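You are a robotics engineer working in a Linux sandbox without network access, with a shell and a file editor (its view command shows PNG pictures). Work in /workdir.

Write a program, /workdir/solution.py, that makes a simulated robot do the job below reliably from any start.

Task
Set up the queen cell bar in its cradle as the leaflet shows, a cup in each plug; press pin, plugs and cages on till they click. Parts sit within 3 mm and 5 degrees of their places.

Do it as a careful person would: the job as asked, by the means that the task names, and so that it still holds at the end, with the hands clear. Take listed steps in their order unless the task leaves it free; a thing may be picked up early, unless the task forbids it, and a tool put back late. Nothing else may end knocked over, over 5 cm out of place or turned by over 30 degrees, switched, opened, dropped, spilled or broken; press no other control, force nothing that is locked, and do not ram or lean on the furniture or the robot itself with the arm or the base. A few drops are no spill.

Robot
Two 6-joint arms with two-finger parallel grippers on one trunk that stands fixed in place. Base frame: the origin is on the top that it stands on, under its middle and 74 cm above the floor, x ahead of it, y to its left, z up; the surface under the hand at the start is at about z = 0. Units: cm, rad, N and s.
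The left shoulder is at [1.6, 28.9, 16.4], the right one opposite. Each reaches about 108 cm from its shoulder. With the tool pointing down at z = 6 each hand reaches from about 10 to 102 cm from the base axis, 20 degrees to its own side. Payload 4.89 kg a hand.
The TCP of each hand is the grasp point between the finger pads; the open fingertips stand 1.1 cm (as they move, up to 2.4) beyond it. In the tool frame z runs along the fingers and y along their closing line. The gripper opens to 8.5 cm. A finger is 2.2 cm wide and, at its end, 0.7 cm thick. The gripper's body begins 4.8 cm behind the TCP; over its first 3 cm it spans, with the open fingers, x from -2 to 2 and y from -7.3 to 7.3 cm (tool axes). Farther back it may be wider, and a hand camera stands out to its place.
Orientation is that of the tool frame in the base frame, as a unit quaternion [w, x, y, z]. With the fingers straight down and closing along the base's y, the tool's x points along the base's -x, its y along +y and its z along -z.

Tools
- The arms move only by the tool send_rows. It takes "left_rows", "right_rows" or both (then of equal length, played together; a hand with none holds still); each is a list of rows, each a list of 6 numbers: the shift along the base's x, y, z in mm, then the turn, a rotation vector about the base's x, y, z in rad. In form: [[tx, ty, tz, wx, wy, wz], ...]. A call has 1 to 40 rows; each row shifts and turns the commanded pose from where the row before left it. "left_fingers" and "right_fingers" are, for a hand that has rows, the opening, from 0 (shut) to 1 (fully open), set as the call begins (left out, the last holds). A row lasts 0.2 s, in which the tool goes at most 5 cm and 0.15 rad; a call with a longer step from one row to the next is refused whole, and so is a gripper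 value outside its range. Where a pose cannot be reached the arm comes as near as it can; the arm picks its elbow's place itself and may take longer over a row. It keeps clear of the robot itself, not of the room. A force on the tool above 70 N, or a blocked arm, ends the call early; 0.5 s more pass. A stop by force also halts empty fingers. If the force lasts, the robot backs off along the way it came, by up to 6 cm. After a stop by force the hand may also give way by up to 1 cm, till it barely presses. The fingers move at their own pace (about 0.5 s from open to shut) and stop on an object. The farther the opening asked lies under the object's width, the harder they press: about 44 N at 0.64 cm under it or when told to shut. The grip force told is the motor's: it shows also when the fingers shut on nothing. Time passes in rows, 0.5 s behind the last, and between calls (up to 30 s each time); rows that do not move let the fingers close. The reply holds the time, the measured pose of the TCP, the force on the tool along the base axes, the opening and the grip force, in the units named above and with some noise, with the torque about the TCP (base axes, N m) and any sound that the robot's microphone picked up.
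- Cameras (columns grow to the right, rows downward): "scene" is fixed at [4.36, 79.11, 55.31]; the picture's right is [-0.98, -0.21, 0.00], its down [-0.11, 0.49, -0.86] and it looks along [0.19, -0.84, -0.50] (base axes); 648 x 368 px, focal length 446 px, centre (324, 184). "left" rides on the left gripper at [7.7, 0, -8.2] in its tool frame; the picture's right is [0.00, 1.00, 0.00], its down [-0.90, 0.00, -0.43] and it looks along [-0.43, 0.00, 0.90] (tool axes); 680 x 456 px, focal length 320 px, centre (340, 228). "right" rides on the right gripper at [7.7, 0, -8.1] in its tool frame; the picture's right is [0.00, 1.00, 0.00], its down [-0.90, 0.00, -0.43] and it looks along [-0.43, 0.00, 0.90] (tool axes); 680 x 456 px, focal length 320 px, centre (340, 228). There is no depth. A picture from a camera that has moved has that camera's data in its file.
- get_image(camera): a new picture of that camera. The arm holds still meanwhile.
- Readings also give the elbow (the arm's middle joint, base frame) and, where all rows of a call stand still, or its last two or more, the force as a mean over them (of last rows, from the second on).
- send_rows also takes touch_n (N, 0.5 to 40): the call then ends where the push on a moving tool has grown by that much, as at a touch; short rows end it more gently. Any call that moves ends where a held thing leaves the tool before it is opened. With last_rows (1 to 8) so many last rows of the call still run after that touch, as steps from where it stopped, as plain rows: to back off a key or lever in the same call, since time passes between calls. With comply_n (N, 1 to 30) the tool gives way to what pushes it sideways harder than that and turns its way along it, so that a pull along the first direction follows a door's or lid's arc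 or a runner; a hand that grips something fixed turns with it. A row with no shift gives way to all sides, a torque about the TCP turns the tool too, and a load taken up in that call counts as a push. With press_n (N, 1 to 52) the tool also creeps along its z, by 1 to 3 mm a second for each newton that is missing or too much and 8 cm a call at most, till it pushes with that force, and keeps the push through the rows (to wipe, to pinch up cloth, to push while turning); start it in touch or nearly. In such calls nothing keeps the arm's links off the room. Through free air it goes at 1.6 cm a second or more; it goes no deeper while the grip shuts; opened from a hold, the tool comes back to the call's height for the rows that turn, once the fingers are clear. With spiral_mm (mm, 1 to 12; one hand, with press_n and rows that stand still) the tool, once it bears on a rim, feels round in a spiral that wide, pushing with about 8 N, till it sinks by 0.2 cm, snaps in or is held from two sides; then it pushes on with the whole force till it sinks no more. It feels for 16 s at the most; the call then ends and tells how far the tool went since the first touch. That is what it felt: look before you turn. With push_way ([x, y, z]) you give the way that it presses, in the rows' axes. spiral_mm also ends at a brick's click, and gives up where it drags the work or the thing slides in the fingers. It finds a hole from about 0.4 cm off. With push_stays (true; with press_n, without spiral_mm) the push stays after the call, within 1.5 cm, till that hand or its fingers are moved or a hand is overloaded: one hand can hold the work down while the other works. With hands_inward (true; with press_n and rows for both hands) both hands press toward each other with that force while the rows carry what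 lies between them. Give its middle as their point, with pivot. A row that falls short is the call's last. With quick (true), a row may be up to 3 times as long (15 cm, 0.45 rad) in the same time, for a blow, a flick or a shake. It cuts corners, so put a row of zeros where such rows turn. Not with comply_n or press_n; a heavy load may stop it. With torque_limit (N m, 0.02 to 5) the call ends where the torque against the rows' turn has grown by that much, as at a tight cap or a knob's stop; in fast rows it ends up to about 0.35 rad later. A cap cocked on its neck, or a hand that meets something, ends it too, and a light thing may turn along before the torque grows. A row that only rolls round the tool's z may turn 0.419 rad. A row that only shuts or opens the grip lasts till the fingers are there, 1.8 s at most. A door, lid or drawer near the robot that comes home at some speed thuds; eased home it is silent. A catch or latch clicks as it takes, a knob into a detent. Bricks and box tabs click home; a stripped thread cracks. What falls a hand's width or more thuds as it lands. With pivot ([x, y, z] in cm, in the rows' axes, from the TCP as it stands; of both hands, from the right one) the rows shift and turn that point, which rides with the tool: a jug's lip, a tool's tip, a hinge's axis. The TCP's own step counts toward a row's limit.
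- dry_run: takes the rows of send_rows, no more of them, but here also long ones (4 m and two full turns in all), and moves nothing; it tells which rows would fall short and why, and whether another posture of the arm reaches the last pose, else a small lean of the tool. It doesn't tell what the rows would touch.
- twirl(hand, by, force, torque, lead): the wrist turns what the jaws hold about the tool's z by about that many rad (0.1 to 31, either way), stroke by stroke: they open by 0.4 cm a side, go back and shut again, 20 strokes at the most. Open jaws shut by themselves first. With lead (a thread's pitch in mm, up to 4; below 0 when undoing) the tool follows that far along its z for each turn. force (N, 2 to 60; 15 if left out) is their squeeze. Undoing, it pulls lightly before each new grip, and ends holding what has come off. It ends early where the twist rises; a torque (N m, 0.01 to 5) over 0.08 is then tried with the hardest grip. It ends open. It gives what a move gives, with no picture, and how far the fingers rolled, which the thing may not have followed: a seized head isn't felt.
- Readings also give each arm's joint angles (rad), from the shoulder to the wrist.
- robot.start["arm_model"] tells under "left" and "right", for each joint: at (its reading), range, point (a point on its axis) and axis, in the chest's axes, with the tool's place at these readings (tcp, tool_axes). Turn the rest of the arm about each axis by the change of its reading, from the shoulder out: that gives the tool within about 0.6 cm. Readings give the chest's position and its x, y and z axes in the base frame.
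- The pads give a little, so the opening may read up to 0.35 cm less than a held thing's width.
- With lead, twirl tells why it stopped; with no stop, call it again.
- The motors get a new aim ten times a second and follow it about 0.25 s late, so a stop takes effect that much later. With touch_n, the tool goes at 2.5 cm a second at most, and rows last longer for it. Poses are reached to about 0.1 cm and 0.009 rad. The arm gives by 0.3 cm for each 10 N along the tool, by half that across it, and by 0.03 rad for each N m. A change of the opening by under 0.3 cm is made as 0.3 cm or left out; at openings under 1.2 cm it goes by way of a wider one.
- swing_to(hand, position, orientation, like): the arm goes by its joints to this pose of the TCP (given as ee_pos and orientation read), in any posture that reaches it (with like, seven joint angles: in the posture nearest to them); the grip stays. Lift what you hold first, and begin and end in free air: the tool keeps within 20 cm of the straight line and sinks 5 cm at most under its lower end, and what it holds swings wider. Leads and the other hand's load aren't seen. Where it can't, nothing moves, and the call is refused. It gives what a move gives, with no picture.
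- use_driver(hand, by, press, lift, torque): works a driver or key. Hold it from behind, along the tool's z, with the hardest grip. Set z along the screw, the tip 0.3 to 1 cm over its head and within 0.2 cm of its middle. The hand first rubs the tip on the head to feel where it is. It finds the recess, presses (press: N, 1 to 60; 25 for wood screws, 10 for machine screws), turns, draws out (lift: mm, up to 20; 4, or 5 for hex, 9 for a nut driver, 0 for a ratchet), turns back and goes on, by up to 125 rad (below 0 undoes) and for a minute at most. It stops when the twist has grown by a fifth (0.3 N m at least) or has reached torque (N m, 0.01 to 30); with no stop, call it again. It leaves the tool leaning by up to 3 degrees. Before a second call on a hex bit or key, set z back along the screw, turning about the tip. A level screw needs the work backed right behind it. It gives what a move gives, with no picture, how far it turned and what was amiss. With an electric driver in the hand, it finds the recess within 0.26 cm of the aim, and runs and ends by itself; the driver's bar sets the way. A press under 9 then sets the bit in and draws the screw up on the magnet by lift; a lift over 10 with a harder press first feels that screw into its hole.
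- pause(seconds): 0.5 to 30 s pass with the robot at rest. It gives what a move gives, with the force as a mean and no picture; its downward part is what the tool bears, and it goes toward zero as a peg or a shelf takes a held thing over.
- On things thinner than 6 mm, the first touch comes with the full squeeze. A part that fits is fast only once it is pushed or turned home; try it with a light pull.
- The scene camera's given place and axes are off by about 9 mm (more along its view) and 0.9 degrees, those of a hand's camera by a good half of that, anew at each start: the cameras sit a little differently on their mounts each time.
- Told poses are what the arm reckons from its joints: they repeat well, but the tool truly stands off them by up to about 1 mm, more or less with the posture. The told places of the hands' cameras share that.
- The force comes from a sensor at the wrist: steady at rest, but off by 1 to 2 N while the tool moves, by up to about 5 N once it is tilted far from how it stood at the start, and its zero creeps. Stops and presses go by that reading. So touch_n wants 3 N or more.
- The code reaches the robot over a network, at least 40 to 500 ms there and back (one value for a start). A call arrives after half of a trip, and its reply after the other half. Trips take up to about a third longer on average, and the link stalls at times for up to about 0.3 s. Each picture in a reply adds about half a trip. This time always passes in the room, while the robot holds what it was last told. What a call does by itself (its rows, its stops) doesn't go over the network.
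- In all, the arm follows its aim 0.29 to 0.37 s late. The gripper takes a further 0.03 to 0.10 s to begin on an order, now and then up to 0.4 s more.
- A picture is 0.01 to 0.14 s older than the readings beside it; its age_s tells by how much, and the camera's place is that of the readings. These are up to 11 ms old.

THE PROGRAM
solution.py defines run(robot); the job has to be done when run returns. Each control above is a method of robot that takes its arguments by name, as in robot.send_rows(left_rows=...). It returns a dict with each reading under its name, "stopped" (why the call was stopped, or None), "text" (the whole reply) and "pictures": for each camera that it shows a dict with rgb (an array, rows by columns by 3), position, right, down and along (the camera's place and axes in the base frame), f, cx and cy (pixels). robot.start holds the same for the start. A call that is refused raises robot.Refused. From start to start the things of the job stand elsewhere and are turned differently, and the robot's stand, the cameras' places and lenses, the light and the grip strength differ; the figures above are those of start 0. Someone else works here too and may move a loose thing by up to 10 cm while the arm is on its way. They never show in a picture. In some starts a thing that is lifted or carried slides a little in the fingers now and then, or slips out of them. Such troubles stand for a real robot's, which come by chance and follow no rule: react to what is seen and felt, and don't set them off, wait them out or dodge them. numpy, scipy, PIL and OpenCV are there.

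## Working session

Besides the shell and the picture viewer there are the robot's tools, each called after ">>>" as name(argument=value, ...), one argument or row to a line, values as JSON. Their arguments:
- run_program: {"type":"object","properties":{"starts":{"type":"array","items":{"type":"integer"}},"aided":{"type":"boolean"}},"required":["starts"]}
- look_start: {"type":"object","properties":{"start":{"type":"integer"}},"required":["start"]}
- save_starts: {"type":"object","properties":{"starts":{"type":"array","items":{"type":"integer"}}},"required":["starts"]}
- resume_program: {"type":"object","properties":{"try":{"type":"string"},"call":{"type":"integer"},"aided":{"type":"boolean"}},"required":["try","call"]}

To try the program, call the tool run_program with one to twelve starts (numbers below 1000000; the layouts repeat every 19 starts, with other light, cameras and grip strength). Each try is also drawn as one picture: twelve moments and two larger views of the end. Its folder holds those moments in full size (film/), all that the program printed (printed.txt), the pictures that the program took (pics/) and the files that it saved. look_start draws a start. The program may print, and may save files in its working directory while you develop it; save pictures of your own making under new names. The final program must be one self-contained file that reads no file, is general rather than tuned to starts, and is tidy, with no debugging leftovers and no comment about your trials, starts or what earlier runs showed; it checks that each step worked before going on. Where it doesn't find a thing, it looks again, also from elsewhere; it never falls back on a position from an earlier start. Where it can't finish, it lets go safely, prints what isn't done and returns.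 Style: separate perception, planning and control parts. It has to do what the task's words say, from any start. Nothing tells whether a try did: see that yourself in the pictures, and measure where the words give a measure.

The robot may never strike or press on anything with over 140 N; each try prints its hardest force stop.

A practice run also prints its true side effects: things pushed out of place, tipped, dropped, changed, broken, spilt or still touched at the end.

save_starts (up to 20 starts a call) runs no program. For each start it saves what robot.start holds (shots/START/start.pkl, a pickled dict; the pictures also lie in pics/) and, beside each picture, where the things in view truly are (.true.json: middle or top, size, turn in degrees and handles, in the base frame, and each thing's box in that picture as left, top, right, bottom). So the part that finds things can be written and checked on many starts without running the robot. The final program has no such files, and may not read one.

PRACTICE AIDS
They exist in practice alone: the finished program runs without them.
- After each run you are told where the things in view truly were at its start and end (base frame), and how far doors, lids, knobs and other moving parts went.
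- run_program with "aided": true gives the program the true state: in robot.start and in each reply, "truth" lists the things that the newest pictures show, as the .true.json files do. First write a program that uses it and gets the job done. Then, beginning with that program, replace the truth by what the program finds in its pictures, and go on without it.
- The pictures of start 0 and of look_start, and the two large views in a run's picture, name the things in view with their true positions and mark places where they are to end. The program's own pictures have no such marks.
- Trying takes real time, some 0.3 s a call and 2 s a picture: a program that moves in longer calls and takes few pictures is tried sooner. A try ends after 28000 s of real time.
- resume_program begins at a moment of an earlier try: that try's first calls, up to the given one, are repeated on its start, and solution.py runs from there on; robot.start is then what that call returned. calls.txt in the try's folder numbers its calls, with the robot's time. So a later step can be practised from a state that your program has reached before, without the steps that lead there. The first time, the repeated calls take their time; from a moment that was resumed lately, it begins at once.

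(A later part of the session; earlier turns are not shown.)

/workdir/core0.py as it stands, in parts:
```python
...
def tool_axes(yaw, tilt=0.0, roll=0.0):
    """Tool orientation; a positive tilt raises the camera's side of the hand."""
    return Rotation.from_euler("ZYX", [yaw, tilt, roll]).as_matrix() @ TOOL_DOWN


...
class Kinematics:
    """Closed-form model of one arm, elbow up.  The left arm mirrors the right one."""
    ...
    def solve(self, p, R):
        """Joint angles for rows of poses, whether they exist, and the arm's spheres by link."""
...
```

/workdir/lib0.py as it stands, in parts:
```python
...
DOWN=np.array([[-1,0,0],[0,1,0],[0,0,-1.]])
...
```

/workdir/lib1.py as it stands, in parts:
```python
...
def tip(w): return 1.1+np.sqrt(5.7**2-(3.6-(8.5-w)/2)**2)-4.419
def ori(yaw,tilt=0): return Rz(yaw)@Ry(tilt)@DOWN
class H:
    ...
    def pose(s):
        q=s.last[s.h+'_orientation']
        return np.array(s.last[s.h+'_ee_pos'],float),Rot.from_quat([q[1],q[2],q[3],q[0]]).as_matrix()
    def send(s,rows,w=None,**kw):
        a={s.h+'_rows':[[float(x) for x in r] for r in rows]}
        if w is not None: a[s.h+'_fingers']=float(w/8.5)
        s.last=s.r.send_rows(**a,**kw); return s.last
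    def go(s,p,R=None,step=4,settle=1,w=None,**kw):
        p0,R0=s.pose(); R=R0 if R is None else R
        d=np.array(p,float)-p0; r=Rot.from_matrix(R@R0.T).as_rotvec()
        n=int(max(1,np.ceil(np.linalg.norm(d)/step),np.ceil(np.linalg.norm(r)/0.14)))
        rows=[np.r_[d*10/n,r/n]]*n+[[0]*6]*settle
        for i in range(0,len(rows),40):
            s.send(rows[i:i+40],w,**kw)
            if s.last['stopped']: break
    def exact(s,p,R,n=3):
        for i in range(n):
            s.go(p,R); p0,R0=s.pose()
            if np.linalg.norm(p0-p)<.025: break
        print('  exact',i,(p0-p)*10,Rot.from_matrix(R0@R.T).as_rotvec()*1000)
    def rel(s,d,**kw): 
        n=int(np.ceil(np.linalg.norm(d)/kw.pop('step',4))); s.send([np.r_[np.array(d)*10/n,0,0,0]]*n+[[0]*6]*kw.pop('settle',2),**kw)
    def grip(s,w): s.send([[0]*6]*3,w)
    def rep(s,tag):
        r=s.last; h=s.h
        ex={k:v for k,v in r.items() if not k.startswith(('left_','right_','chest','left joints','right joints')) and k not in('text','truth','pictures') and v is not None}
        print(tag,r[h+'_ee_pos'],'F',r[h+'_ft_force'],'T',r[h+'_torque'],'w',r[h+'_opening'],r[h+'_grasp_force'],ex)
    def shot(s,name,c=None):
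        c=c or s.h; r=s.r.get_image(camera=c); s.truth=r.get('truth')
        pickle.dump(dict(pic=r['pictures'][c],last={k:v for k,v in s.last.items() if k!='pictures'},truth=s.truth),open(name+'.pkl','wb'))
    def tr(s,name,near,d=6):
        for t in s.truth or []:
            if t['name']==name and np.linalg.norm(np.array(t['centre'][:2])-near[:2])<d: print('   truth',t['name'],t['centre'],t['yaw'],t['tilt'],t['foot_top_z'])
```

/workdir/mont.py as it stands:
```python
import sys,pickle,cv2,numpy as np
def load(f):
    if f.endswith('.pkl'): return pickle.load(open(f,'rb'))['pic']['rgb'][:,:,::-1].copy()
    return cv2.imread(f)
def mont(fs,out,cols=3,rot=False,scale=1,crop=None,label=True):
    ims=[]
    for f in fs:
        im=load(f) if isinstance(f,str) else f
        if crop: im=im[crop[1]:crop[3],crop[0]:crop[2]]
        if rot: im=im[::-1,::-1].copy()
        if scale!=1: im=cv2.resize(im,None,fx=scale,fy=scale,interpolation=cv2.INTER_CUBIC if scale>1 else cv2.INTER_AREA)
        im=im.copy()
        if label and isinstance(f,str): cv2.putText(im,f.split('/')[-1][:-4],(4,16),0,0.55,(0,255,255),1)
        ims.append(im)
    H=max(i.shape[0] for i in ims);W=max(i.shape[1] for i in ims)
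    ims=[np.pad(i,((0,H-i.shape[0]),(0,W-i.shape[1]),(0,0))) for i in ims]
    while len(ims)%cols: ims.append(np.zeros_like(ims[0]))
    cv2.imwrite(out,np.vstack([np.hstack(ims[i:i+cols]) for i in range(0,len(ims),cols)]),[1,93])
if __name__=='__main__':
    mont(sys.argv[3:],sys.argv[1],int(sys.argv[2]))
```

```bash
cd /workdir; ls runs/004_start0 runs/009_start0 runs/003_start0; cat runs/004_start0/calls.txt | head -150; ls runs/009_start0/*.py 2>/dev/null; cat runs/009_start0/printed.txt | head -60
```

```text
runs/003_start0:
L0.pkl
L1.pkl
L2.pkl
L3.pkl
L4.pkl
L5.pkl
LS0.pkl
LS1.pkl
LS2.pkl
LS3.pkl
R0.pkl
R1.pkl
R2.pkl
R3.pkl
R4.pkl
RS0.pkl
RS1.pkl
RS2.pkl
calls.txt
film
film.png
leaf0.pkl
leaf1.pkl
leaf2.pkl
leaf3.pkl
leaf4.pkl
leaf5.pkl
leaf6.pkl
leaf7.pkl
pics
printed.txt
solution.py

runs/004_start0:
calls.txt
film
film.png
left_c0.pkl
left_c1.pkl
left_c10.pkl
left_c11.pkl
left_c12.pkl
left_c13.pkl
left_c2.pkl
left_c3.pkl
left_c4.pkl
left_c5.pkl
left_c6.pkl
left_c7.pkl
left_c8.pkl
left_c9.pkl
left_o0.pkl
left_o100.pkl
left_o14.pkl
left_o25.pkl
left_o35.pkl
left_o50.pkl
left_o75.pkl
left_open.pkl
pics
printed.txt
right_c0.pkl
right_c1.pkl
right_c10.pkl
right_c11.pkl
right_c12.pkl
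right_c13.pkl
right_c2.pkl
right_c3.pkl
right_c4.pkl
right_c5.pkl
right_c6.pkl
right_c7.pkl
right_c8.pkl
right_c9.pkl
right_o0.pkl
right_o100.pkl
right_o14.pkl
right_o25.pkl
right_o35.pkl
right_o50.pkl
right_o75.pkl
right_open.pkl
solution.py

runs/009_start0:
bar1.pkl
bar2.pkl
bar6.pkl
bar_s.pkl
bar_t.pkl
calls.txt
film
film.png
pics
pin0.pkl
pin1.pkl
pin2.pkl
pin3.pkl
pin4.pkl
pin_s.pkl
pin_t.pkl
printed.txt
solution.py
1 1.9 s send_rows
2 2.4 s get_image
3 5.1 s send_rows
4 6.6 s send_rows
5 7.1 s get_image
6 9.3 s send_rows
7 10.8 s send_rows
8 11.2 s get_image
9 13.4 s send_rows
10 14.9 s send_rows
11 15.4 s get_image
12 18.1 s send_rows
13 19.6 s send_rows
14 20.1 s get_image
15 22.9 s send_rows
16 24.4 s send_rows
17 24.8 s get_image
18 27.4 s send_rows
19 28.9 s send_rows
20 29.3 s get_image
21 31.7 s send_rows
22 33.2 s send_rows
23 33.7 s get_image
24 35.8 s send_rows
25 37.3 s send_rows
26 37.8 s get_image
27 40.3 s send_rows
28 41.8 s send_rows
29 42.3 s get_image
30 47.0 s send_rows
31 49.4 s send_rows
32 50.9 s send_rows
33 51.4 s get_image
34 53.9 s send_rows
35 55.4 s send_rows
36 55.9 s get_image
37 58.4 s send_rows
38 59.9 s send_rows
39 60.4 s get_image
40 62.7 s send_rows
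41 64.3 s send_rows
42 64.7 s get_image
43 67.3 s send_rows
44 68.8 s send_rows
45 69.2 s get_image
46 74.0 s send_rows
47 75.9 s send_rows
48 76.3 s get_image
49 78.7 s send_rows
50 79.2 s get_image
51 81.5 s send_rows
52 82.0 s get_image
53 84.3 s send_rows
54 84.8 s get_image
55 87.2 s send_rows
56 87.6 s get_image
57 90.0 s send_rows
58 90.4 s get_image
59 92.8 s send_rows
60 93.3 s get_image
61 96.8 s send_rows
62 99.5 s send_rows
63 100.0 s get_image
64 102.5 s send_rows
65 104.0 s send_rows
66 104.5 s get_image
67 106.6 s send_rows
68 108.1 s send_rows
69 108.6 s get_image
70 110.8 s send_rows
71 112.3 s send_rows
72 112.7 s get_image
73 115.6 s send_rows
74 117.1 s send_rows
75 117.6 s get_image
76 120.3 s send_rows
77 121.8 s send_rows
78 122.3 s get_image
79 124.9 s send_rows
80 126.4 s send_rows
81 126.8 s get_image
82 129.2 s send_rows
83 130.7 s send_rows
84 131.2 s get_image
85 133.3 s send_rows
86 134.9 s send_rows
87 135.3 s get_image
88 137.9 s send_rows
89 139.4 s send_rows
90 139.9 s get_image
91 144.6 s send_rows
92 147.0 s send_rows
93 148.5 s send_rows
94 149.0 s get_image
95 151.5 s send_rows
96 153.1 s send_rows
97 153.5 s get_image
98 155.9 s send_rows
99 157.4 s send_rows
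100 157.9 s get_image
101 160.0 s send_rows
102 161.5 s send_rows
103 162.0 s get_image
104 164.5 s send_rows
105 166.0 s send_rows
106 166.5 s get_image
107 171.2 s send_rows
108 173.1 s send_rows
109 173.6 s get_image
110 176.0 s send_rows
111 176.5 s get_image
112 178.8 s send_rows
113 179.3 s get_image
114 181.7 s send_rows
115 182.1 s get_image
116 184.5 s send_rows
117 185.0 s get_image
118 187.3 s send_rows
119 187.8 s get_image
120 190.3 s send_rows
121 190.8 s get_image
122 194.4 s send_rows
runs/009_start0/solution.py
down [23.36, -17.11, 2.55] F [-0.3, -0.9, 0.7] T [0.13, -0.06, 0.01] w 4.0 0.1 {'time_s': 11.4}
grip [23.36, -17.11, 2.55] F [0.2, -0.4, 0.1] T [0.15, 0.01, 0.02] w 2.48 42.9 {'time_s': 13.3}
lift [23.34, -17.14, 8.56] F [-0.2, 0.1, -0.8] T [0.02, -0.04, -0.01] w 2.48 42.6 {'time_s': 15.4}
   truth cell bar [21.9, -23.5, 6.9] 77.0 0 [6.0, 7.8]
  exact 1 [0.48 0.   0.31] [1.41 4.24 1.61]
   truth cell bar [37.5, 0.0, 4.7] 90.0 0 [3.8, 5.7]
bar touch [37.45, 6.56, 5.15] F [-0.7, -0.3, 1.2] T [0.0, -0.07, -0.01] w 2.48 42.9 {'stopped': "stopped in row 11 (right hand): the force on the tool changed by as much as was asked; the commanded pose now lies on the row's line, as far along as the tool got", 'time_s': 27.2, 'stopped in row 11 (right hand)': "the force on the tool changed by as much as was asked; the commanded pose now lies on the row's line, as far along as the tool got"}
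   truth cell bar [37.5, 0.0, 3.5] 90.0 0 [2.6, 4.4]
bar spiral [37.52, 6.47, 5.14] F [-0.5, 0.8, 1.1] T [0.01, -0.04, 0.03] w 2.48 43.0 {'stopped': 'stopped in row 3 (right hand): it sank and bears again, or is held from two sides; the commanded pose is now the measured one', 'time_s': 33.5, 'the right tool went since the first touch': [0.05, -0.1, -0.01], 'stopped in row 3 (right hand)': 'it sank and bears again, or is held from two sides; the commanded pose is now the measured one'}
   truth cell bar [37.5, 0.0, 3.5] 90.0 0 [2.6, 4.4]
   truth cell bar [37.5, 0.0, 3.5] 90.0 0 [2.6, 4.4]
xt [-0.4   0.81 -0.42] ax [-0.45  0.89  0.  ]
down [40.8, -34.14, 2.79] F [0.5, 0.9, 0.1] T [-0.13, 0.1, -0.05] w 2.96 0.1 {'time_s': 49.2}
grip [40.79, -34.13, 2.8] F [0.0, 0.7, 0.7] T [-0.07, 0.06, -0.03] w 1.57 39.2 {'time_s': 51.1}
pin tip in tool [-1.73  0.08  3.02] [ 0.9   0.   -0.43]
   truth year pin [41.7, -35.8, 6.8] 25.0 90 [6.0, 7.6]
  exact 1 [ 0.12 -1.23 32.58] [12.16 -9.   -6.36]
   truth year pin [36.8, -0.3, 6.6] -163.0 131 [5.3, 7.9]
pin touch [34.21, -1.3, 5.74] F [-0.6, -1.2, 1.4] T [-0.02, 0.2, 0.12] w 1.57 38.5 {'time_s': 68.0, 'the right forearm leant on something, up to 18 N': '', 'hardest press of base, trunk or arm so far': '166 N', 'stops so far': 2}
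   truth year pin [36.8, -0.3, 5.5] -163.0 131 [4.2, 6.8]
pin spiral [34.21, -1.29, 5.84] F [-0.4, -1.1, 0.9] T [0.0, 0.14, 0.12] w 1.57 38.6 {'stopped': 'stopped in row 3 (right hand): the arm was blocked (forearm on something outside); the commanded pose is now the measured one', 'time_s': 70.2, 'the right forearm leant on something, up to 76 N': '', 'hardest press of base, trunk or arm so far': '166 N', 'stops so far': 3, 'stopped in row 3 (right hand)': 'the arm was blocked (forearm on something outside); the commanded pose is now the measured one'}
   truth year pin [36.8, -0.3, 5.6] -162.0 131 [4.3, 6.9]
   truth year pin [37.7, 0.4, 4.4] 118.0 90 [3.3, 5.5]
   truth year pin [37.7, 0.4, 4.4] 118.0 90 [3.3, 5.5]
```

View /workdir/start0/pics/000_scene.png

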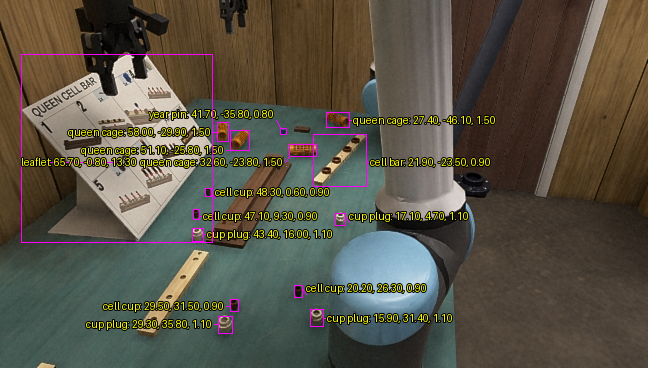

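```bash
cd /workdir; cat runs/009_start0/solution.py; cat runs/009_start0/calls.txt | tr '\n' ';'; cat fit_parts.py
```

```text
import sys
sys.path.insert(0,'/workdir')
from lib1 import *
C=np.array([37.47,.05,0]); U=np.array([-.0012,1,0])
def seat(a,tag,name,at,force,depth=1.0,down=None):
    kw={} if down is None else dict(push_way=[0,0,-1])
    a.rel([0,0,-depth],step=.15,touch_n=4); a.rep(tag+' touch'); a.shot(tag+'_t'); a.tr(name,at,2.5)
    a.send([[0]*6]*3,press_n=force,spiral_mm=3,**kw); a.rep(tag+' spiral'); a.shot(tag+'_s'); a.tr(name,at,2.5)
def run(robot):
    a=H(robot,'right'); l=H(robot,'left')
    l.go([45,40,30],DOWN); a.last=l.last
    a.go([35,-20,20],DOWN)
    y=np.radians(76.9); R=ori(y); g=np.array([21.9,-23.45,0])+6.5*np.array([np.cos(y),np.sin(y),0])
    a.go(g+[0,0,7],R,w=4); a.go(g+[0,0,tip(2.5)+.2],R,step=1); a.rep('down')
    a.grip(1.8); a.rep('grip'); a.rel([0,0,6],step=2); a.rep('lift'); a.shot('bar1'); a.tr('cell bar',[22,-23])
    R=ori(np.radians(90.07)); a.go(C+6.5*U+[0,0,9],R,step=2); a.exact(C+6.5*U+[0,0,3.8+tip(2.5)+.2],R,2); a.shot('bar2'); a.tr('cell bar',C)
    seat(a,'bar','cell bar',C,12,1.8)
    a.grip(4); a.rel([0,0,8]); a.shot('bar6'); a.tr('cell bar',C)
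    # pin
    y=2.034; ax=np.array([np.cos(y),np.sin(y),0]); c=np.array([41.69,-35.75,.8]); al=np.radians(25)
    R=ori(y+np.pi,-al); zt=R[:,2]; xt=R[:,0]; print('xt',xt,'ax',ax)
    A=c+ax*1.85; A[2]=.12; p=A-xt*1.1-zt*tip(1.6)
    a.go([40,-20,16],ori(0)); a.go(p+[0,0,8],ori(y-np.pi,-al),w=3); a.shot('pin0'); a.go(p,R,step=1); a.rep('down'); a.grip(.9); a.rep('grip')
    pp,RR=a.pose(); tipl=RR.T@(c-ax*1.0-pp); axl=RR.T@ax; print('pin tip in tool',tipl,axl)
    a.rel([0,0,6],step=2); a.shot('pin1'); a.tr('year pin',c)
    a.go([38,-20,14],ori(0,-al)); R=ori(np.radians(20),-np.radians(65)); tipl[1]=0
    a.go(C+[0,0,8]-R@tipl,R); a.exact(C+[0,0,3.9]-R@tipl,R,2); a.shot('pin2'); a.tr('year pin',C)
    seat(a,'pin','year pin',C,25,1.2,1)
    a.grip(2.4); a.rel(-R[:,2]*2+[0,0,1]); a.rel([0,0,6]); a.shot('pin3'); a.tr('year pin',C)
    a.go(C+[0,0,14],DOWN); a.shot('pin4'); a.tr('year pin',C)
1 2.7 s send_rows;2 5.8 s send_rows;3 9.1 s send_rows;4 11.4 s send_rows;5 13.3 s send_rows;6 15.4 s send_rows;7 15.9 s get_image;8 20.3 s send_rows;9 21.8 s send_rows;10 23.3 s send_rows;11 23.8 s get_image;12 27.2 s send_rows;13 27.6 s get_image;14 33.5 s send_rows;15 34.0 s get_image;16 36.1 s send_rows;17 38.1 s send_rows;18 38.5 s get_image;19 42.5 s send_rows;20 45.6 s send_rows;21 46.1 s get_image;22 49.2 s send_rows;23 51.1 s send_rows;24 53.2 s send_rows;25 53.7 s get_image;26 56.8 s send_rows;27 59.3 s send_rows;28 61.7 s send_rows;29 64.2 s send_rows;30 64.7 s get_image;31 68.0 s send_rows;32 68.5 s get_image;33 70.2 s send_rows;34 70.7 s get_image;35 72.8 s send_rows;36 74.5 s send_rows;37 76.4 s send_rows;38 76.9 s get_image;39 80.2 s send_rows;40 80.7 s get_image;from dev import *
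from mont import mont
np.set_printoptions(suppress=True,linewidth=150,precision=3)
x=np.load('cal0.npy'); ims=[]
def getv(n):
    v=V(f'runs/003_start0/{n}.pkl'); v.set(x[:6] if n[0]=='L' else x[6:12]); return v
def fitrev(names,model,d0,frame,p0,w=40,fix=()):
    vs=[getv(n) for n in names]; nd=len(d0); y=np.r_[d0,p0,np.zeros(2*len(vs))]; k=nd+len(p0)
    for L in (4,3,2,1.5,1.2,1.2):
        R,t=frame(y[nd:k],y[:nd]); O=[]
        for j,v in enumerate(vs):
            eye=R.T@(v.p-t); cy,b=model(y[:nd]); P,T=rev_pts(cy,b,eye)
            u,n,ok,st=v.search(P@R.T+t,T@R.T,L); ok&=rev_vis(P,cy,eye); O.append((eye,u,n,ok,np.minimum(st/12,1)))
        def res(y):
            R,t=frame(y[nd:k],y[:nd]); cy,b=model(y[:nd]); o=[]
            for j,(v,(eye,u,n,ok,wt)) in enumerate(zip(vs,O)):
                P,_=rev_pts(cy,b,eye); o.append((((v.proj(P@R.T+t)+y[k+2*j:k+2*j+2]-u)*n).sum(1)*wt)[ok])
            return np.concatenate(o+[y[k:]*1,(y[:nd]-d0)*np.array([100 if i in fix else 1.5 for i in range(nd)])])
        s=least_squares(res,y,loss='soft_l1',f_scale=.3); y=s.x
    print(names,y[:nd],y[nd:k],y[k:],np.median(abs(s.fun)).round(2))
    R,t=frame(y[nd:k],y[:nd]); cy,b=model(y[:nd])
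    for j in (0,len(vs)-1):
        v=vs[j]; P,_=rev_pts(cy,b,O[j][0]); p=v.proj(P@R.T+t)[O[j][3]]+y[k+2*j:k+2*j+2]; c=p.mean(0).astype(int)
        ims.append(draw(v,p,200//w,(c[0]-w,c[1]-w,c[0]+w,c[1]+w)))
up=lambda p,d:(np.eye(3),np.array([p[0],p[1],0]))
fitrev(['L4','L3','L1','LS1','LS0'],lambda d:([(d[0],d[0],0,d[1]),(d[2],d[2],d[1],d[3]),(d[4],d[4],d[3],d[5])],(d[6],d[5])),[.8,.6,1.05,1.6,.8,2.2,.5],up,[43.4,16])
fitrev(['L4','L1','LS0','LS1'],lambda d:([(d[0],d[0],0,d[1]),(d[2],d[2],d[1],d[3])],(d[4],d[3])),[.47,.5,.6,1.7,.45],up,[47.1,9.3],25)
def lying(p,r,h):
    R=rv([0,0,p[2]])@rv([0,np.pi/2+p[3],0]); return R,np.array([p[0],p[1],r])-R[:,2]*h/2
fitrev(['R0','RS2','RS0'],lambda d:([(d[0],d[0],0,d[1]),(d[2],d[2],d[1],d[3])],None),[.3,.7,.8,2.0],lambda p,d:lying(p,d[2],d[3]),[41.7,-35.8,np.radians(117),0])
fitrev(['R1','RS1'],lambda d:([(d[0],d[1],0,d[2])],None),[1.5,1.45,7.2],lambda p,d:lying(p,1.48,d[2]),[32.6,-23.8,np.radians(-165),0],100)
fitrev(['RS2','RS1'],lambda d:([(d[0],d[1],0,d[2])],None),[1.5,1.45,7.2],lambda p,d:lying(p,1.48,d[2]),[51.1,-25.8,np.radians(-92),0],100)
fitrev(['RS2','RS1'],lambda d:([(d[0],d[1],0,d[2])],(d[3],0)),[1.5,1.45,7.2,1.3],lambda p,d:lying(p,1.48,d[2]),[58,-29.9,np.radians(-69),0],66)
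mont(ims,'v/a.jpg',4)
# bar
vs=[getv(n) for n in ('R1','R2','R3','RS1')]
def bar(d):
    L,W,T_,s1,s2,ro,ri,h,rh=d; P,T=box_edges((-L,-W,0),(L,W,T_),(40,6,1)); P=[P];T=[T]
    a=np.arange(24)*2*np.pi/24; c,s=np.cos(a),np.sin(a)
    for x0,r,z in [(x0,r,h) for x0 in (-s2,-s1,s1,s2) for r in (ro,ri)]+[(0,rh,T_)]:
        P.append(np.c_[x0+r*c,r*s,z+0*c]); T.append(np.c_[-s,c,0*c])
    return np.vstack(P),np.vstack(T)
y=np.r_[14.5,1.25,1,3.5,9.5,1.25,.85,1.8,.3,21.9,-23.5,np.radians(77),np.zeros(8)]
for L in (6,5,4,3,2,1.5):
    R=rv([0,0,y[11]]); t=np.r_[y[9:11],0]; P,T=bar(y[:9]); O=[]
    for v in vs:
        u,n,ok,st=v.search(P@R.T+t,T@R.T,L); ok&=~hidden(P,R.T@(v.p-t),[((-y[0],-y[1],0),y[:3])]); O.append((u,n,ok))
    y=least_squares(lambda y:np.concatenate([((v.proj(bar(y[:9])[0]@rv([0,0,y[11]]).T+np.r_[y[9:11],0])+y[12+2*j:14+2*j]-u)*n).sum(1)[ok] for j,(v,(u,n,ok)) in enumerate(zip(vs,O))]+[y[12:]]),y,loss='cauchy',f_scale=max(.3,L/4)).x
print(y)
```

```bash
cd /workdir; python -c "
from mont import *
mont(['runs/003_start0/leaf%d.pkl'%i for i in (1,2,3,4,5,6)],'v/m.jpg',3,scale=0.9)
"; ls v | head -50
```

```text
a.jpg
b.jpg
m.jpg
scenes0.jpg
scenes1.jpg
```

View /workdir/v/m.jpg

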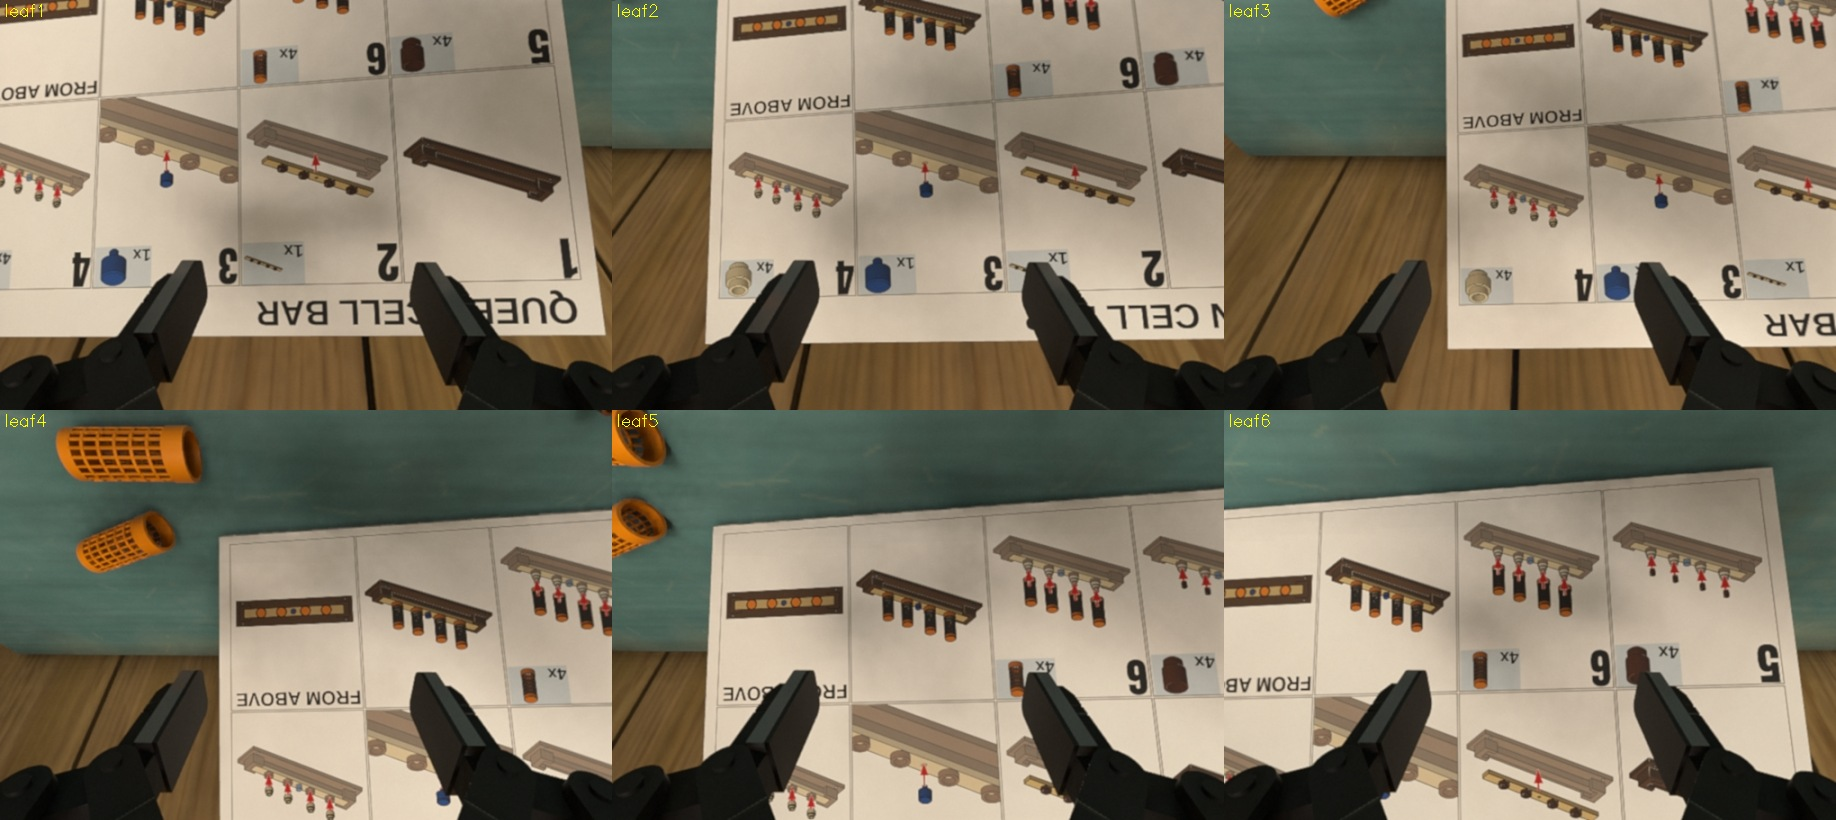

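```bash
cd /workdir; cat > t1.py <<'E'
import pickle
from core0 import *
np.set_printoptions(suppress=True,linewidth=150,precision=2)
st=pickle.load(open('shots/0/start.pkl','rb'))
K={h:Kinematics(st['arm_model'][h],st['chest position']) for h in('left','right')}
print(K['right'].low,K['right'].high)
for tilt in (65,55,45):
  for yaw in range(-180,180,30):
    R=tool_axes(np.radians(yaw),np.radians(tilt)); p=np.array([37.5,0,6.0])-R[:,2]*2.5
    q,e,l=K['right'].solve(p[None],R[None])
    print(tilt,yaw,e,q[0],'minz',{k:round(float((v[0,:,2]-v[0,:,3]).min()),1) for k,v in l.items() if k in('wrist','cuff','fore')})
E
python t1.py
```

```text
[-2.91 -1.6   0.3  -1.09 -2.91 -2.99] [2.91 1.89 2.8  4.7  2.91 2.99]
65 -180 [ True] [ 1.08  0.7   2.29  3.78  2.5  -2.47] minz {'fore': 5.6, 'wrist': 5.6, 'cuff': 3.0}
65 -150 [False] [ 0.8   0.76  2.51  4.39  1.82 -3.02] minz {'fore': 3.7, 'wrist': 3.7, 'cuff': 1.1}
65 -120 [ True] [0.34 0.78 2.62 4.41 0.94 2.79] minz {'fore': 4.2, 'wrist': 4.2, 'cuff': 1.6}
65 -90 [ True] [0.14 0.51 2.55 3.34 0.46 1.88] minz {'fore': 9.9, 'wrist': 9.5, 'cuff': 7.3}
65 -60 [ True] [0.17 0.4  2.15 1.9  0.55 0.85] minz {'fore': 18.7, 'wrist': 9.5, 'cuff': 16.1}
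65 -30 [ True] [0.29 0.6  1.7  1.32 0.85 0.42] minz {'fore': 20.9, 'wrist': 9.5, 'cuff': 18.3}
65 0 [ True] [0.45 0.79 1.32 1.02 1.16 0.2 ] minz {'fore': 21.6, 'wrist': 9.5, 'cuff': 19.0}
65 30 [ True] [0.62 0.93 1.06 0.85 1.48 0.04] minz {'fore': 21.7, 'wrist': 9.5, 'cuff': 19.1}
65 60 [ True] [ 0.79  0.95  1.    0.83  1.8  -0.11] minz {'fore': 21.7, 'wrist': 9.5, 'cuff': 19.1}
65 90 [ True] [ 0.94  0.86  1.19  1.    2.13 -0.3 ] minz {'fore': 21.3, 'wrist': 9.5, 'cuff': 18.7}
65 120 [ True] [ 1.07  0.69  1.55  1.41  2.46 -0.61] minz {'fore': 20.1, 'wrist': 9.5, 'cuff': 17.5}
65 150 [ True] [ 1.13  0.57  2.02  2.4   2.7  -1.37] minz {'fore': 14.5, 'wrist': 9.5, 'cuff': 11.9}
55 -180 [ True] [ 1.03  0.54  2.32  3.49  2.35 -2.38] minz {'fore': 10.8, 'wrist': 10.8, 'cuff': 8.2}
55 -150 [False] [ 0.78  0.56  2.52  4.03  1.78 -2.99] minz {'fore': 8.6, 'wrist': 8.6, 'cuff': 6.0}
55 -120 [ True] [0.39 0.53 2.62 4.   1.05 2.73] minz {'fore': 9.2, 'wrist': 9.2, 'cuff': 6.6}
55 -90 [ True] [0.2  0.35 2.52 3.15 0.64 1.91] minz {'fore': 14.0, 'wrist': 12.3, 'cuff': 11.4}
55 -60 [ True] [0.22 0.33 2.17 2.09 0.67 1.07] minz {'fore': 20.7, 'wrist': 12.3, 'cuff': 18.1}
55 -30 [ True] [0.32 0.51 1.77 1.52 0.91 0.58] minz {'fore': 23.6, 'wrist': 12.3, 'cuff': 21.0}
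55 0 [ True] [0.47 0.68 1.43 1.21 1.19 0.28] minz {'fore': 24.6, 'wrist': 12.3, 'cuff': 22.0}
55 30 [ True] [0.63 0.8  1.2  1.05 1.49 0.06] minz {'fore': 24.9, 'wrist': 12.3, 'cuff': 22.3}
55 60 [ True] [ 0.78  0.83  1.16  1.04  1.79 -0.15] minz {'fore': 24.8, 'wrist': 12.3, 'cuff': 22.2}
55 90 [ True] [ 0.92  0.75  1.32  1.22  2.09 -0.41] minz {'fore': 24.2, 'wrist': 12.3, 'cuff': 21.6}
55 120 [ True] [ 1.04  0.6   1.64  1.63  2.37 -0.8 ] minz {'fore': 22.4, 'wrist': 12.3, 'cuff': 19.8}
55 150 [ True] [ 1.09  0.49  2.03  2.46  2.53 -1.5 ] minz {'fore': 17.3, 'wrist': 12.3, 'cuff': 14.7}
45 -180 [ True] [ 0.97  0.4   2.31  3.22  2.19 -2.34] minz {'fore': 15.4, 'wrist': 14.8, 'cuff': 12.8}
45 -150 [ True] [ 0.75  0.39  2.49  3.65  1.73 -2.98] minz {'fore': 13.3, 'wrist': 13.3, 'cuff': 10.7}
45 -120 [ True] [0.45 0.33 2.56 3.59 1.16 2.7 ] minz {'fore': 13.9, 'wrist': 13.9, 'cuff': 11.3}
45 -90 [ True] [0.28 0.24 2.45 2.97 0.82 1.96] minz {'fore': 17.6, 'wrist': 14.8, 'cuff': 15.0}
45 -60 [ True] [0.28 0.27 2.17 2.21 0.81 1.23] minz {'fore': 22.6, 'wrist': 14.8, 'cuff': 20.0}
45 -30 [ True] [0.36 0.43 1.83 1.7  0.99 0.72] minz {'fore': 25.6, 'wrist': 14.8, 'cuff': 23.0}
45 0 [ True] [0.49 0.58 1.54 1.4  1.23 0.36] minz {'fore': 26.9, 'wrist': 14.8, 'cuff': 24.3}
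45 30 [ True] [0.63 0.68 1.35 1.25 1.5  0.08] minz {'fore': 27.3, 'wrist': 14.8, 'cuff': 24.7}
45 60 [ True] [ 0.77  0.7   1.32  1.25  1.77 -0.2 ] minz {'fore': 27.2, 'wrist': 14.8, 'cuff': 24.6}
45 90 [ True] [ 0.9   0.64  1.45  1.43  2.03 -0.51] minz {'fore': 26.4, 'wrist': 14.8, 'cuff': 23.8}
45 120 [ True] [ 0.99  0.52  1.72  1.81  2.25 -0.95] minz {'fore': 24.4, 'wrist': 14.8, 'cuff': 21.8}
45 150 [ True] [ 1.03  0.42  2.04  2.48  2.36 -1.59] minz {'fore': 20.1, 'wrist': 14.8, 'cuff': 17.5}
```

```bash
cd /workdir; cat > solution.py <<'E'
import sys
sys.path.insert(0,'/workdir')
from lib1 import *
C=np.array([37.47,.05,0]); U=np.array([-.0012,1,0])
def seat(a,tag,name,at,force,depth=1.0,down=None):
    kw={} if down is None else dict(push_way=[0,0,-1])
    a.rel([0,0,-depth],step=.15,touch_n=4); a.rep(tag+' touch'); a.shot(tag+'_t'); a.tr(name,at,2.5)
    a.send([[0]*6]*3,press_n=force,spiral_mm=3,**kw); a.rep(tag+' spiral'); print(a.last['text'][-400:]); a.shot(tag+'_s'); a.tr(name,at,2.5)
def run(robot):
    a=H(robot,'right'); l=H(robot,'left')
    al=np.radians(25); tipl=np.array([-1.73,0,3.02])
    a.go([38,-20,14],ori(-1.1,0)); R=ori(np.radians(-60),np.radians(65))
    a.go(C+[0,0,8]-R@tipl,R); a.exact(C+[0,0,3.9]-R@tipl,R,2); a.rep('hover'); a.shot('pin2'); a.tr('year pin',C)
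    seat(a,'pin','year pin',C,25,1.2,1)
    a.grip(2.4); a.rel(-R[:,2]*2+[0,0,1]); a.rel([0,0,6]); a.shot('pin3'); a.tr('year pin',C)
    a.go(C+[0,-20,20],DOWN); l.last=a.last
    # plug
    P=np.array([43.4,16,0]); R=ori(0); S=C+9.5*U
    l.go(P+[0,0,12],R,w=3.5); l.go(P+[0,0,6],R); l.shot('plug0'); l.go(P+[0,0,tip(2.1)+.85],R,step=1); l.grip(1.4); l.rep('grip')
    l.rel([0,0,7],step=2); l.shot('plug1'); l.tr('cup plug',P)
    l.go(S+[0,0,10],R); l.exact(S+[0,0,4.7+tip(2.1)+.85],R,2); l.rep('hover'); l.shot('plug2'); l.tr('cup plug',S,2.5)
    seat(l,'plug','cup plug',S,25,1.4)
    l.grip(3.2); l.rel([0,0,5]); l.shot('plug3'); l.tr('cup plug',S,2.5)
    # cup
    P=np.array([47.1,9.3,0]); l.go(P+[0,0,12],R,w=2.6); l.go(P+[0,0,6],R); l.shot('cup0'); l.go(P+[0,0,tip(1.2)+.8],R,step=1); l.grip(1.0); l.rep('grip')
    l.rel([0,0,8],step=2); l.shot('cup1'); l.tr('cell cup',P)
    l.go(S+[0,0,11],R); l.exact(S+[0,0,6.2+tip(1.2)+.8],R,2); l.rep('hover'); l.shot('cup2'); l.tr('cell cup',S,2.5)
    l.rel([0,0,-1.2],step=.1,touch_n=3); l.rep('cup touch'); l.shot('cup_t'); l.tr('cell cup',S,2.5)
    l.grip(2.2); l.rel([0,0,5]); l.shot('cup3'); l.tr('cell cup',S,2.5)
    l.go([45,35,25],R); a.last=l.last
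    # cage
    y=np.radians(-92); ax=np.array([np.cos(y),np.sin(y),0]); c=np.array([51.1,-25.8,1.45]); al=np.radians(35)
    R=ori(y+np.pi,-al); zt=R[:,2]; xt=R[:,0]
    A=c+ax*2.2; A[2]=.2; p=A-xt*1.1-zt*tip(2.76)
    a.go([45,-30,20],ori(0.7,0),w=4.2); a.go(p+[0,0,8],R); a.shot('cage0'); a.go(p,R,step=1); a.rep('down'); a.grip(2.3); a.rep('grip')
    pp,RR=a.pose(); tipl=RR.T@(c-ax*3.6-pp); print('foot in tool',tipl,RR.T@ax); tipl[1]=0
    a.rel([0,0,8],step=2); a.shot('cage1'); a.tr('queen cage',c)
    a.go([42,-25,22],ori(0.5,0)); R=ori(np.radians(-45),np.radians(55))
    a.go(S+[0,0,12]-R@tipl,R); a.exact(S+[0,0,7.5]-R@tipl,R,2); a.rep('hover'); a.shot('cage2'); a.tr('queen cage',S)
    a.exact(S+[0,0,4.8]-R@tipl,R,1); a.rep('low'); a.shot('cage3')
    seat(a,'cage','queen cage',S,25,1.6,1)
    a.grip(4); a.rel(-R[:,2]*3+[0,0,1]); a.rel([0,0,6]); a.shot('cage4'); a.tr('queen cage',S)
E
```

```text
(no output)
```

>>> resume_program(
  try="009_start0",
  call=25,
  aided=true,
)

```text
start 0: the program ran to its end; ended at 184 s after 71 calls; force stops 0; side effects: none; picture: runs/011_start0/film.png
truly, at the start (base frame, cm): cell bar middle [21.9, -23.5, 0.9], turned 77.0 degrees; cell cup middle [48.3, 0.6, 0.9], turned -151.0 degrees; cell cup middle [47.1, 9.3, 0.9], turned 25.0 degrees; cell cup middle [20.2, 26.3, 0.9], turned -109.0 degrees; cell cup middle [29.5, 31.5, 0.9], turned 136.0 degrees; cup plug middle [17.1, 4.7, 1.1], turned 133.0 degrees; queen cage middle [51.1, -25.8, 1.5], turned -92.0 degrees; cup plug middle [29.3, 35.8, 1.1], turned -63.0 degrees; queen cage middle [32.6, -23.8, 1.5], turned -165.0 degrees; cup plug middle [15.9, 31.4, 1.1], turned 176.0 degrees; queen cage middle [58.0, -29.9, 1.5], turned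 -69.0 degrees; cup plug middle [43.4, 16.0, 1.1], turned -178.0 degrees; queen cage middle [27.4, -46.1, 1.5], turned -34.0 degrees; year pin middle [41.7, -35.8, 0.8], turned -63.0 degrees; leaflet middle [65.7, -0.8, 13.3], turned -85.0 degrees
truly, at the end (base frame, cm): cell bar middle [37.5, 0.0, 3.5], turned 90.0 degrees; cell cup middle [48.3, 0.6, 0.9], turned -151.0 degrees; cell cup middle [37.5, 9.5, 6.1], turned 30.0 degrees; cell cup middle [20.2, 26.3, 0.9], turned -109.0 degrees; cell cup middle [29.5, 31.5, 0.9], turned 136.0 degrees; cup plug middle [17.1, 4.7, 1.1], turned 133.0 degrees; queen cage middle [37.5, 9.5, 7.2], turned -47.0 degrees; cup plug middle [29.3, 35.8, 1.1], turned -63.0 degrees; queen cage middle [32.6, -23.8, 1.5], turned -165.0 degrees; cup plug middle [15.9, 31.4, 1.1], turned 176.0 degrees; queen cage middle [58.0, -29.9, 1.5], turned -69.0 degrees; cup plug middle [37.5, 9.5, 4.8], turned -177.0 degrees; queen cage middle [27.4, -46.1, 1.5], turned -34.0 degrees; year pin middle [37.5, 0.0, 3.8], turned -62.0 degrees; leaflet middle [65.7, -0.8, 13.3], turned -85.0 degrees; top bar middle [44.6, 60.5, 0.9], turned -90.0 degrees
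ed pose now lies on the row's line, as far along as the tool got", 'time_s': 134.9, 'stopped in row 6 (left hand)': "the force on the tool changed by as much as was asked; the commanded pose now lies on the row's line, as far along as the tool got"}
   truth cell cup [37.4, 9.4, 6.7] 25.0 0 [5.9, 7.6]
   truth cell cup [37.5, 9.5, 6.1] 30.0 0 [5.3, 7.0]
down [50.98, -28.45, 2.75] F [-0.3, -0.8, 1.2] T [-0.01, -0.04, 0.02] w 4.19 0.0 {'time_s': 151.8}
grip [50.97, -28.45, 2.75] F [-0.2, -0.7, 1.3] T [-0.03, -0.05, 0.03] w 2.91 33.9 {'time_s': 153.8}
foot in tool [-4.38 -0.02  4.65] [ 0.82 -0.   -0.57]
   truth queen cage [51.0, -25.8, 9.5] -22.0 91 [7.9, 11.0]
  exact 1 [ 0.45 -0.43 -0.14] [ 5.16 -1.88  5.03]
hover [38.42, 8.59, 13.74] F [-0.4, -0.3, 1.7] T [-0.13, -0.23, 0.0] w 2.91 33.8 {'time_s': 166.8}
   truth queen cage [37.5, 9.5, 11.0] -46.0 1 [7.4, 14.7]
  exact 0 [0.15 0.37 0.16] [ 1.67  6.41 -3.65]
low [38.39, 8.67, 11.07] F [-0.5, -1.1, 1.7] T [-0.07, -0.23, -0.08] w 2.91 34.0 {'time_s': 169.1}
cage touch [38.41, 8.69, 10.69] F [-0.6, -0.9, 2.4] T [-0.09, -0.22, -0.07] w 2.91 33.9 {'stopped': "stopped in row 5 (right hand): the force on the tool changed by as much as was asked; the commanded pose now lies on the row's line, as far along as the tool got", 'time_s': 171.7, 'stopped in row 5 (right hand)': "the force on the tool changed by as much as was asked; the commanded pose now lies on the row's line, as far along as the tool got"}
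   truth queen cage [37.5, 9.6, 8.0] -47.0 1 [4.4, 11.6]
cage spiral [38.45, 8.57, 9.83] F [-0.8, -0.4, 3.5] T [-0.02, -0.2, 0.03] w 2.91 34.1 {'stopped': 'stopped in row 3 (right hand): it sank and bears again, or is held from two sides; the commanded pose is now the measured one', 'time_s': 176.8, 'the right tool went since the first touch': [0.02, -0.1, -0.85], 'heard': 'snap', 'stopped in row 3 (right hand)': 'it sank and bears again, or is held from two sides; the commanded pose is now the measured one'}
]
right_elbow: [23.7, -33.1, 54.0]
right joints allow a turn about the tool's z of: [1.92, -4.014]
the right tool went since the first touch: [0.02, -0.1, -0.85]
chest position: [0.01, -0.01, 16.41]
chest axes: [[1.0, 0.0, 0.0], [0.0, 1.0, 0.0], [0.0, 0.0, 1.0]]
heard: snap
stopped in row 3 (right hand): it sank and bears again, or is held from two sides; the commanded pose is now the measured one
   truth queen cage [37.5, 9.5, 7.2] -47.0 0 [3.6, 10.8]
   truth queen cage [37.5, 9.5, 7.2] -47.0 0 [3.6, 10.8]
```

```bash
cd /workdir; cut -c1-420 runs/011_start0/printed.txt | grep -v '^right_\|^left_\|^chest' | head -90; python -c "
from mont import *
d='runs/011_start0/'
mont([d+n+'.pkl' for n in 'pin2 pin_s pin3 plug0 plug2 plug_s cup0 cup2 cup3 cage0 cage2 cage3'.split()],'v/m.jpg',3,scale=0.95)
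"
```

```text
  exact 1 [0.37 0.17 0.26] [-0.1  -3.78  6.56]
hover [38.51, -1.67, 6.77] F [-0.6, -0.7, 1.6] T [-0.17, -0.18, -0.04] w 1.57 39.3 {'time_s': 62.4}
   truth year pin [37.5, 0.1, 4.9] -58.0 1 [3.8, 5.9]
pin touch [38.49, -1.69, 6.4] F [-1.1, -1.2, 2.0] T [-0.05, -0.13, -0.1] w 1.57 38.6 {'stopped': "stopped in row 5 (right hand): the force on the tool changed by as much as was asked; the commanded pose now lies on the row's line, as far along as the tool got", 'time_s': 65.1, 'stopped in row 5 (right hand)': "the force on the tool changed by as much as was asked; the commanded pose now lies on the row's line, as far
   truth year pin [37.5, 0.0, 4.5] -58.0 2 [3.5, 5.5]
pin spiral [38.5, -1.9, 5.61] F [-0.4, -0.5, 4.0] T [-0.32, -0.17, -0.13] w 1.52 37.0 {'stopped': 'stopped in row 3 (right hand): it sank and bears again, or is held from two sides; the commanded pose is now the measured one', 'time_s': 74.6, 'the right tool went since the first touch': [0.0, -0.21, -0.71], 'heard': 'snap', 'stopped in row 3 (right hand)': 'it sank and bears again, or is held from two sides; the comm

right joints allow a turn about the tool's z of: [2.094, -3.84]
the right tool went since the first touch: [0.0, -0.21, -0.71]
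heard: snap
stopped in row 3 (right hand): it sank and bears again, or is held from two sides; the commanded pose is now the measured one
   truth year pin [37.5, 0.0, 3.8] -62.0 1 [2.8, 4.8]
   truth year pin [37.5, 0.0, 3.8] -62.0 0 [2.8, 4.8]
grip [43.37, 16.01, 3.24] F [-0.9, -0.5, 0.5] T [0.07, -0.09, 0.02] w 2.08 34.3 {'time_s': 94.4}
   truth cup plug [43.5, 15.9, 8.1] -177.0 0 [7.0, 9.2]
  exact 1 [ 0.11 -0.3  -0.87] [-2.  2.  6.]
hover [37.47, 9.52, 7.83] F [0.1, 0.2, 0.4] T [-0.05, 0.02, 0.04] w 2.08 34.2 {'time_s': 102.3}
   truth cup plug [37.5, 9.5, 5.7] -177.0 1 [4.6, 6.8]
plug touch [37.45, 9.53, 7.54] F [-0.1, -0.1, 1.9] T [0.02, -0.02, 0.03] w 2.08 34.4 {'stopped': "stopped in row 5 (left hand): the force on the tool changed by as much as was asked; the commanded pose now lies on the row's line, as far along as the tool got", 'time_s': 105.1, 'stopped in row 5 (left hand)': "the force on the tool changed by as much as was asked; the commanded pose now lies on the row's line, as far 
   truth cup plug [37.5, 9.5, 5.4] -177.0 1 [4.3, 6.5]
plug spiral [37.44, 9.56, 6.88] F [-0.4, 0.4, 3.0] T [-0.04, 0.01, 0.02] w 2.08 34.1 {'stopped': 'stopped in row 3 (left hand): it sank and bears again, or is held from two sides; the commanded pose is now the measured one', 'time_s': 110.4, 'the left tool went since the first touch': [-0.03, -0.01, -0.58], 'heard': 'snap', 'stopped in row 3 (left hand)': 'it sank and bears again, or is held from two sides; the comma
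ight_elbow: [-4.81, -44.09, 57.51]
left joints allow a turn about the tool's z of: [3.491, -2.443]
the left tool went since the first touch: [-0.03, -0.01, -0.58]
heard: snap
stopped in row 3 (left hand): it sank and bears again, or is held from two sides; the commanded pose is now the measured one
   truth cup plug [37.5, 9.5, 4.8] -177.0 0 [3.7, 5.9]
   truth cup plug [37.5, 9.5, 4.8] -177.0 0 [3.7, 5.9]
grip [47.16, 9.34, 3.17] F [-0.3, -0.2, 0.3] T [0.01, -0.02, 0.03] w 1.2 19.1 {'time_s': 124.0}
   truth cell cup [47.0, 9.2, 8.9] 25.0 1 [8.0, 9.7]
  exact 1 [ 0.21 -0.8   0.29] [ 0.  2. -4.]
hover [37.48, 9.47, 9.41] F [0.3, 0.0, 0.1] T [-0.03, 0.07, 0.02] w 1.2 19.0 {'time_s': 132.0}
   truth cell cup [37.4, 9.4, 7.1] 25.0 0 [6.3, 8.0]
cup touch [37.5, 9.46, 8.98] F [-0.5, 0.3, 0.4] T [-0.05, -0.07, 0.03] w 1.2 19.7 {'stopped': "stopped in row 6 (left hand): the force on the tool changed by as much as was asked; the commanded pose now lies on the row's line, as far along as the tool got", 'time_s': 134.9, 'stopped in row 6 (left hand)': "the force on the tool changed by as much as was asked; the commanded pose now lies on the row's line, as far alo
   truth cell cup [37.4, 9.4, 6.7] 25.0 0 [5.9, 7.6]
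   truth cell cup [37.5, 9.5, 6.1] 30.0 0 [5.3, 7.0]
down [50.98, -28.45, 2.75] F [-0.3, -0.8, 1.2] T [-0.01, -0.04, 0.02] w 4.19 0.0 {'time_s': 151.8}
grip [50.97, -28.45, 2.75] F [-0.2, -0.7, 1.3] T [-0.03, -0.05, 0.03] w 2.91 33.9 {'time_s': 153.8}
foot in tool [-4.38 -0.02  4.65] [ 0.82 -0.   -0.57]
   truth queen cage [51.0, -25.8, 9.5] -22.0 91 [7.9, 11.0]
  exact 1 [ 0.45 -0.43 -0.14] [ 5.16 -1.88  5.03]
hover [38.42, 8.59, 13.74] F [-0.4, -0.3, 1.7] T [-0.13, -0.23, 0.0] w 2.91 33.8 {'time_s': 166.8}
   truth queen cage [37.5, 9.5, 11.0] -46.0 1 [7.4, 14.7]
  exact 0 [0.15 0.37 0.16] [ 1.67  6.41 -3.65]
low [38.39, 8.67, 11.07] F [-0.5, -1.1, 1.7] T [-0.07, -0.23, -0.08] w 2.91 34.0 {'time_s': 169.1}
cage touch [38.41, 8.69, 10.69] F [-0.6, -0.9, 2.4] T [-0.09, -0.22, -0.07] w 2.91 33.9 {'stopped': "stopped in row 5 (right hand): the force on the tool changed by as much as was asked; the commanded pose now lies on the row's line, as far along as the tool got", 'time_s': 171.7, 'stopped in row 5 (right hand)': "the force on the tool changed by as much as was asked; the commanded pose now lies on the row's line, as
   truth queen cage [37.5, 9.6, 8.0] -47.0 1 [4.4, 11.6]
cage spiral [38.45, 8.57, 9.83] F [-0.8, -0.4, 3.5] T [-0.02, -0.2, 0.03] w 2.91 34.1 {'stopped': 'stopped in row 3 (right hand): it sank and bears again, or is held from two sides; the commanded pose is now the measured one', 'time_s': 176.8, 'the right tool went since the first touch': [0.02, -0.1, -0.85], 'heard': 'snap', 'stopped in row 3 (right hand)': 'it sank and bears again, or is held from two sides; the com
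]
right joints allow a turn about the tool's z of: [1.92, -4.014]
the right tool went since the first touch: [0.02, -0.1, -0.85]
heard: snap
stopped in row 3 (right hand): it sank and bears again, or is held from two sides; the commanded pose is now the measured one
   truth queen cage [37.5, 9.5, 7.2] -47.0 0 [3.6, 10.8]
   truth queen cage [37.5, 9.5, 7.2] -47.0 0 [3.6, 10.8]
```

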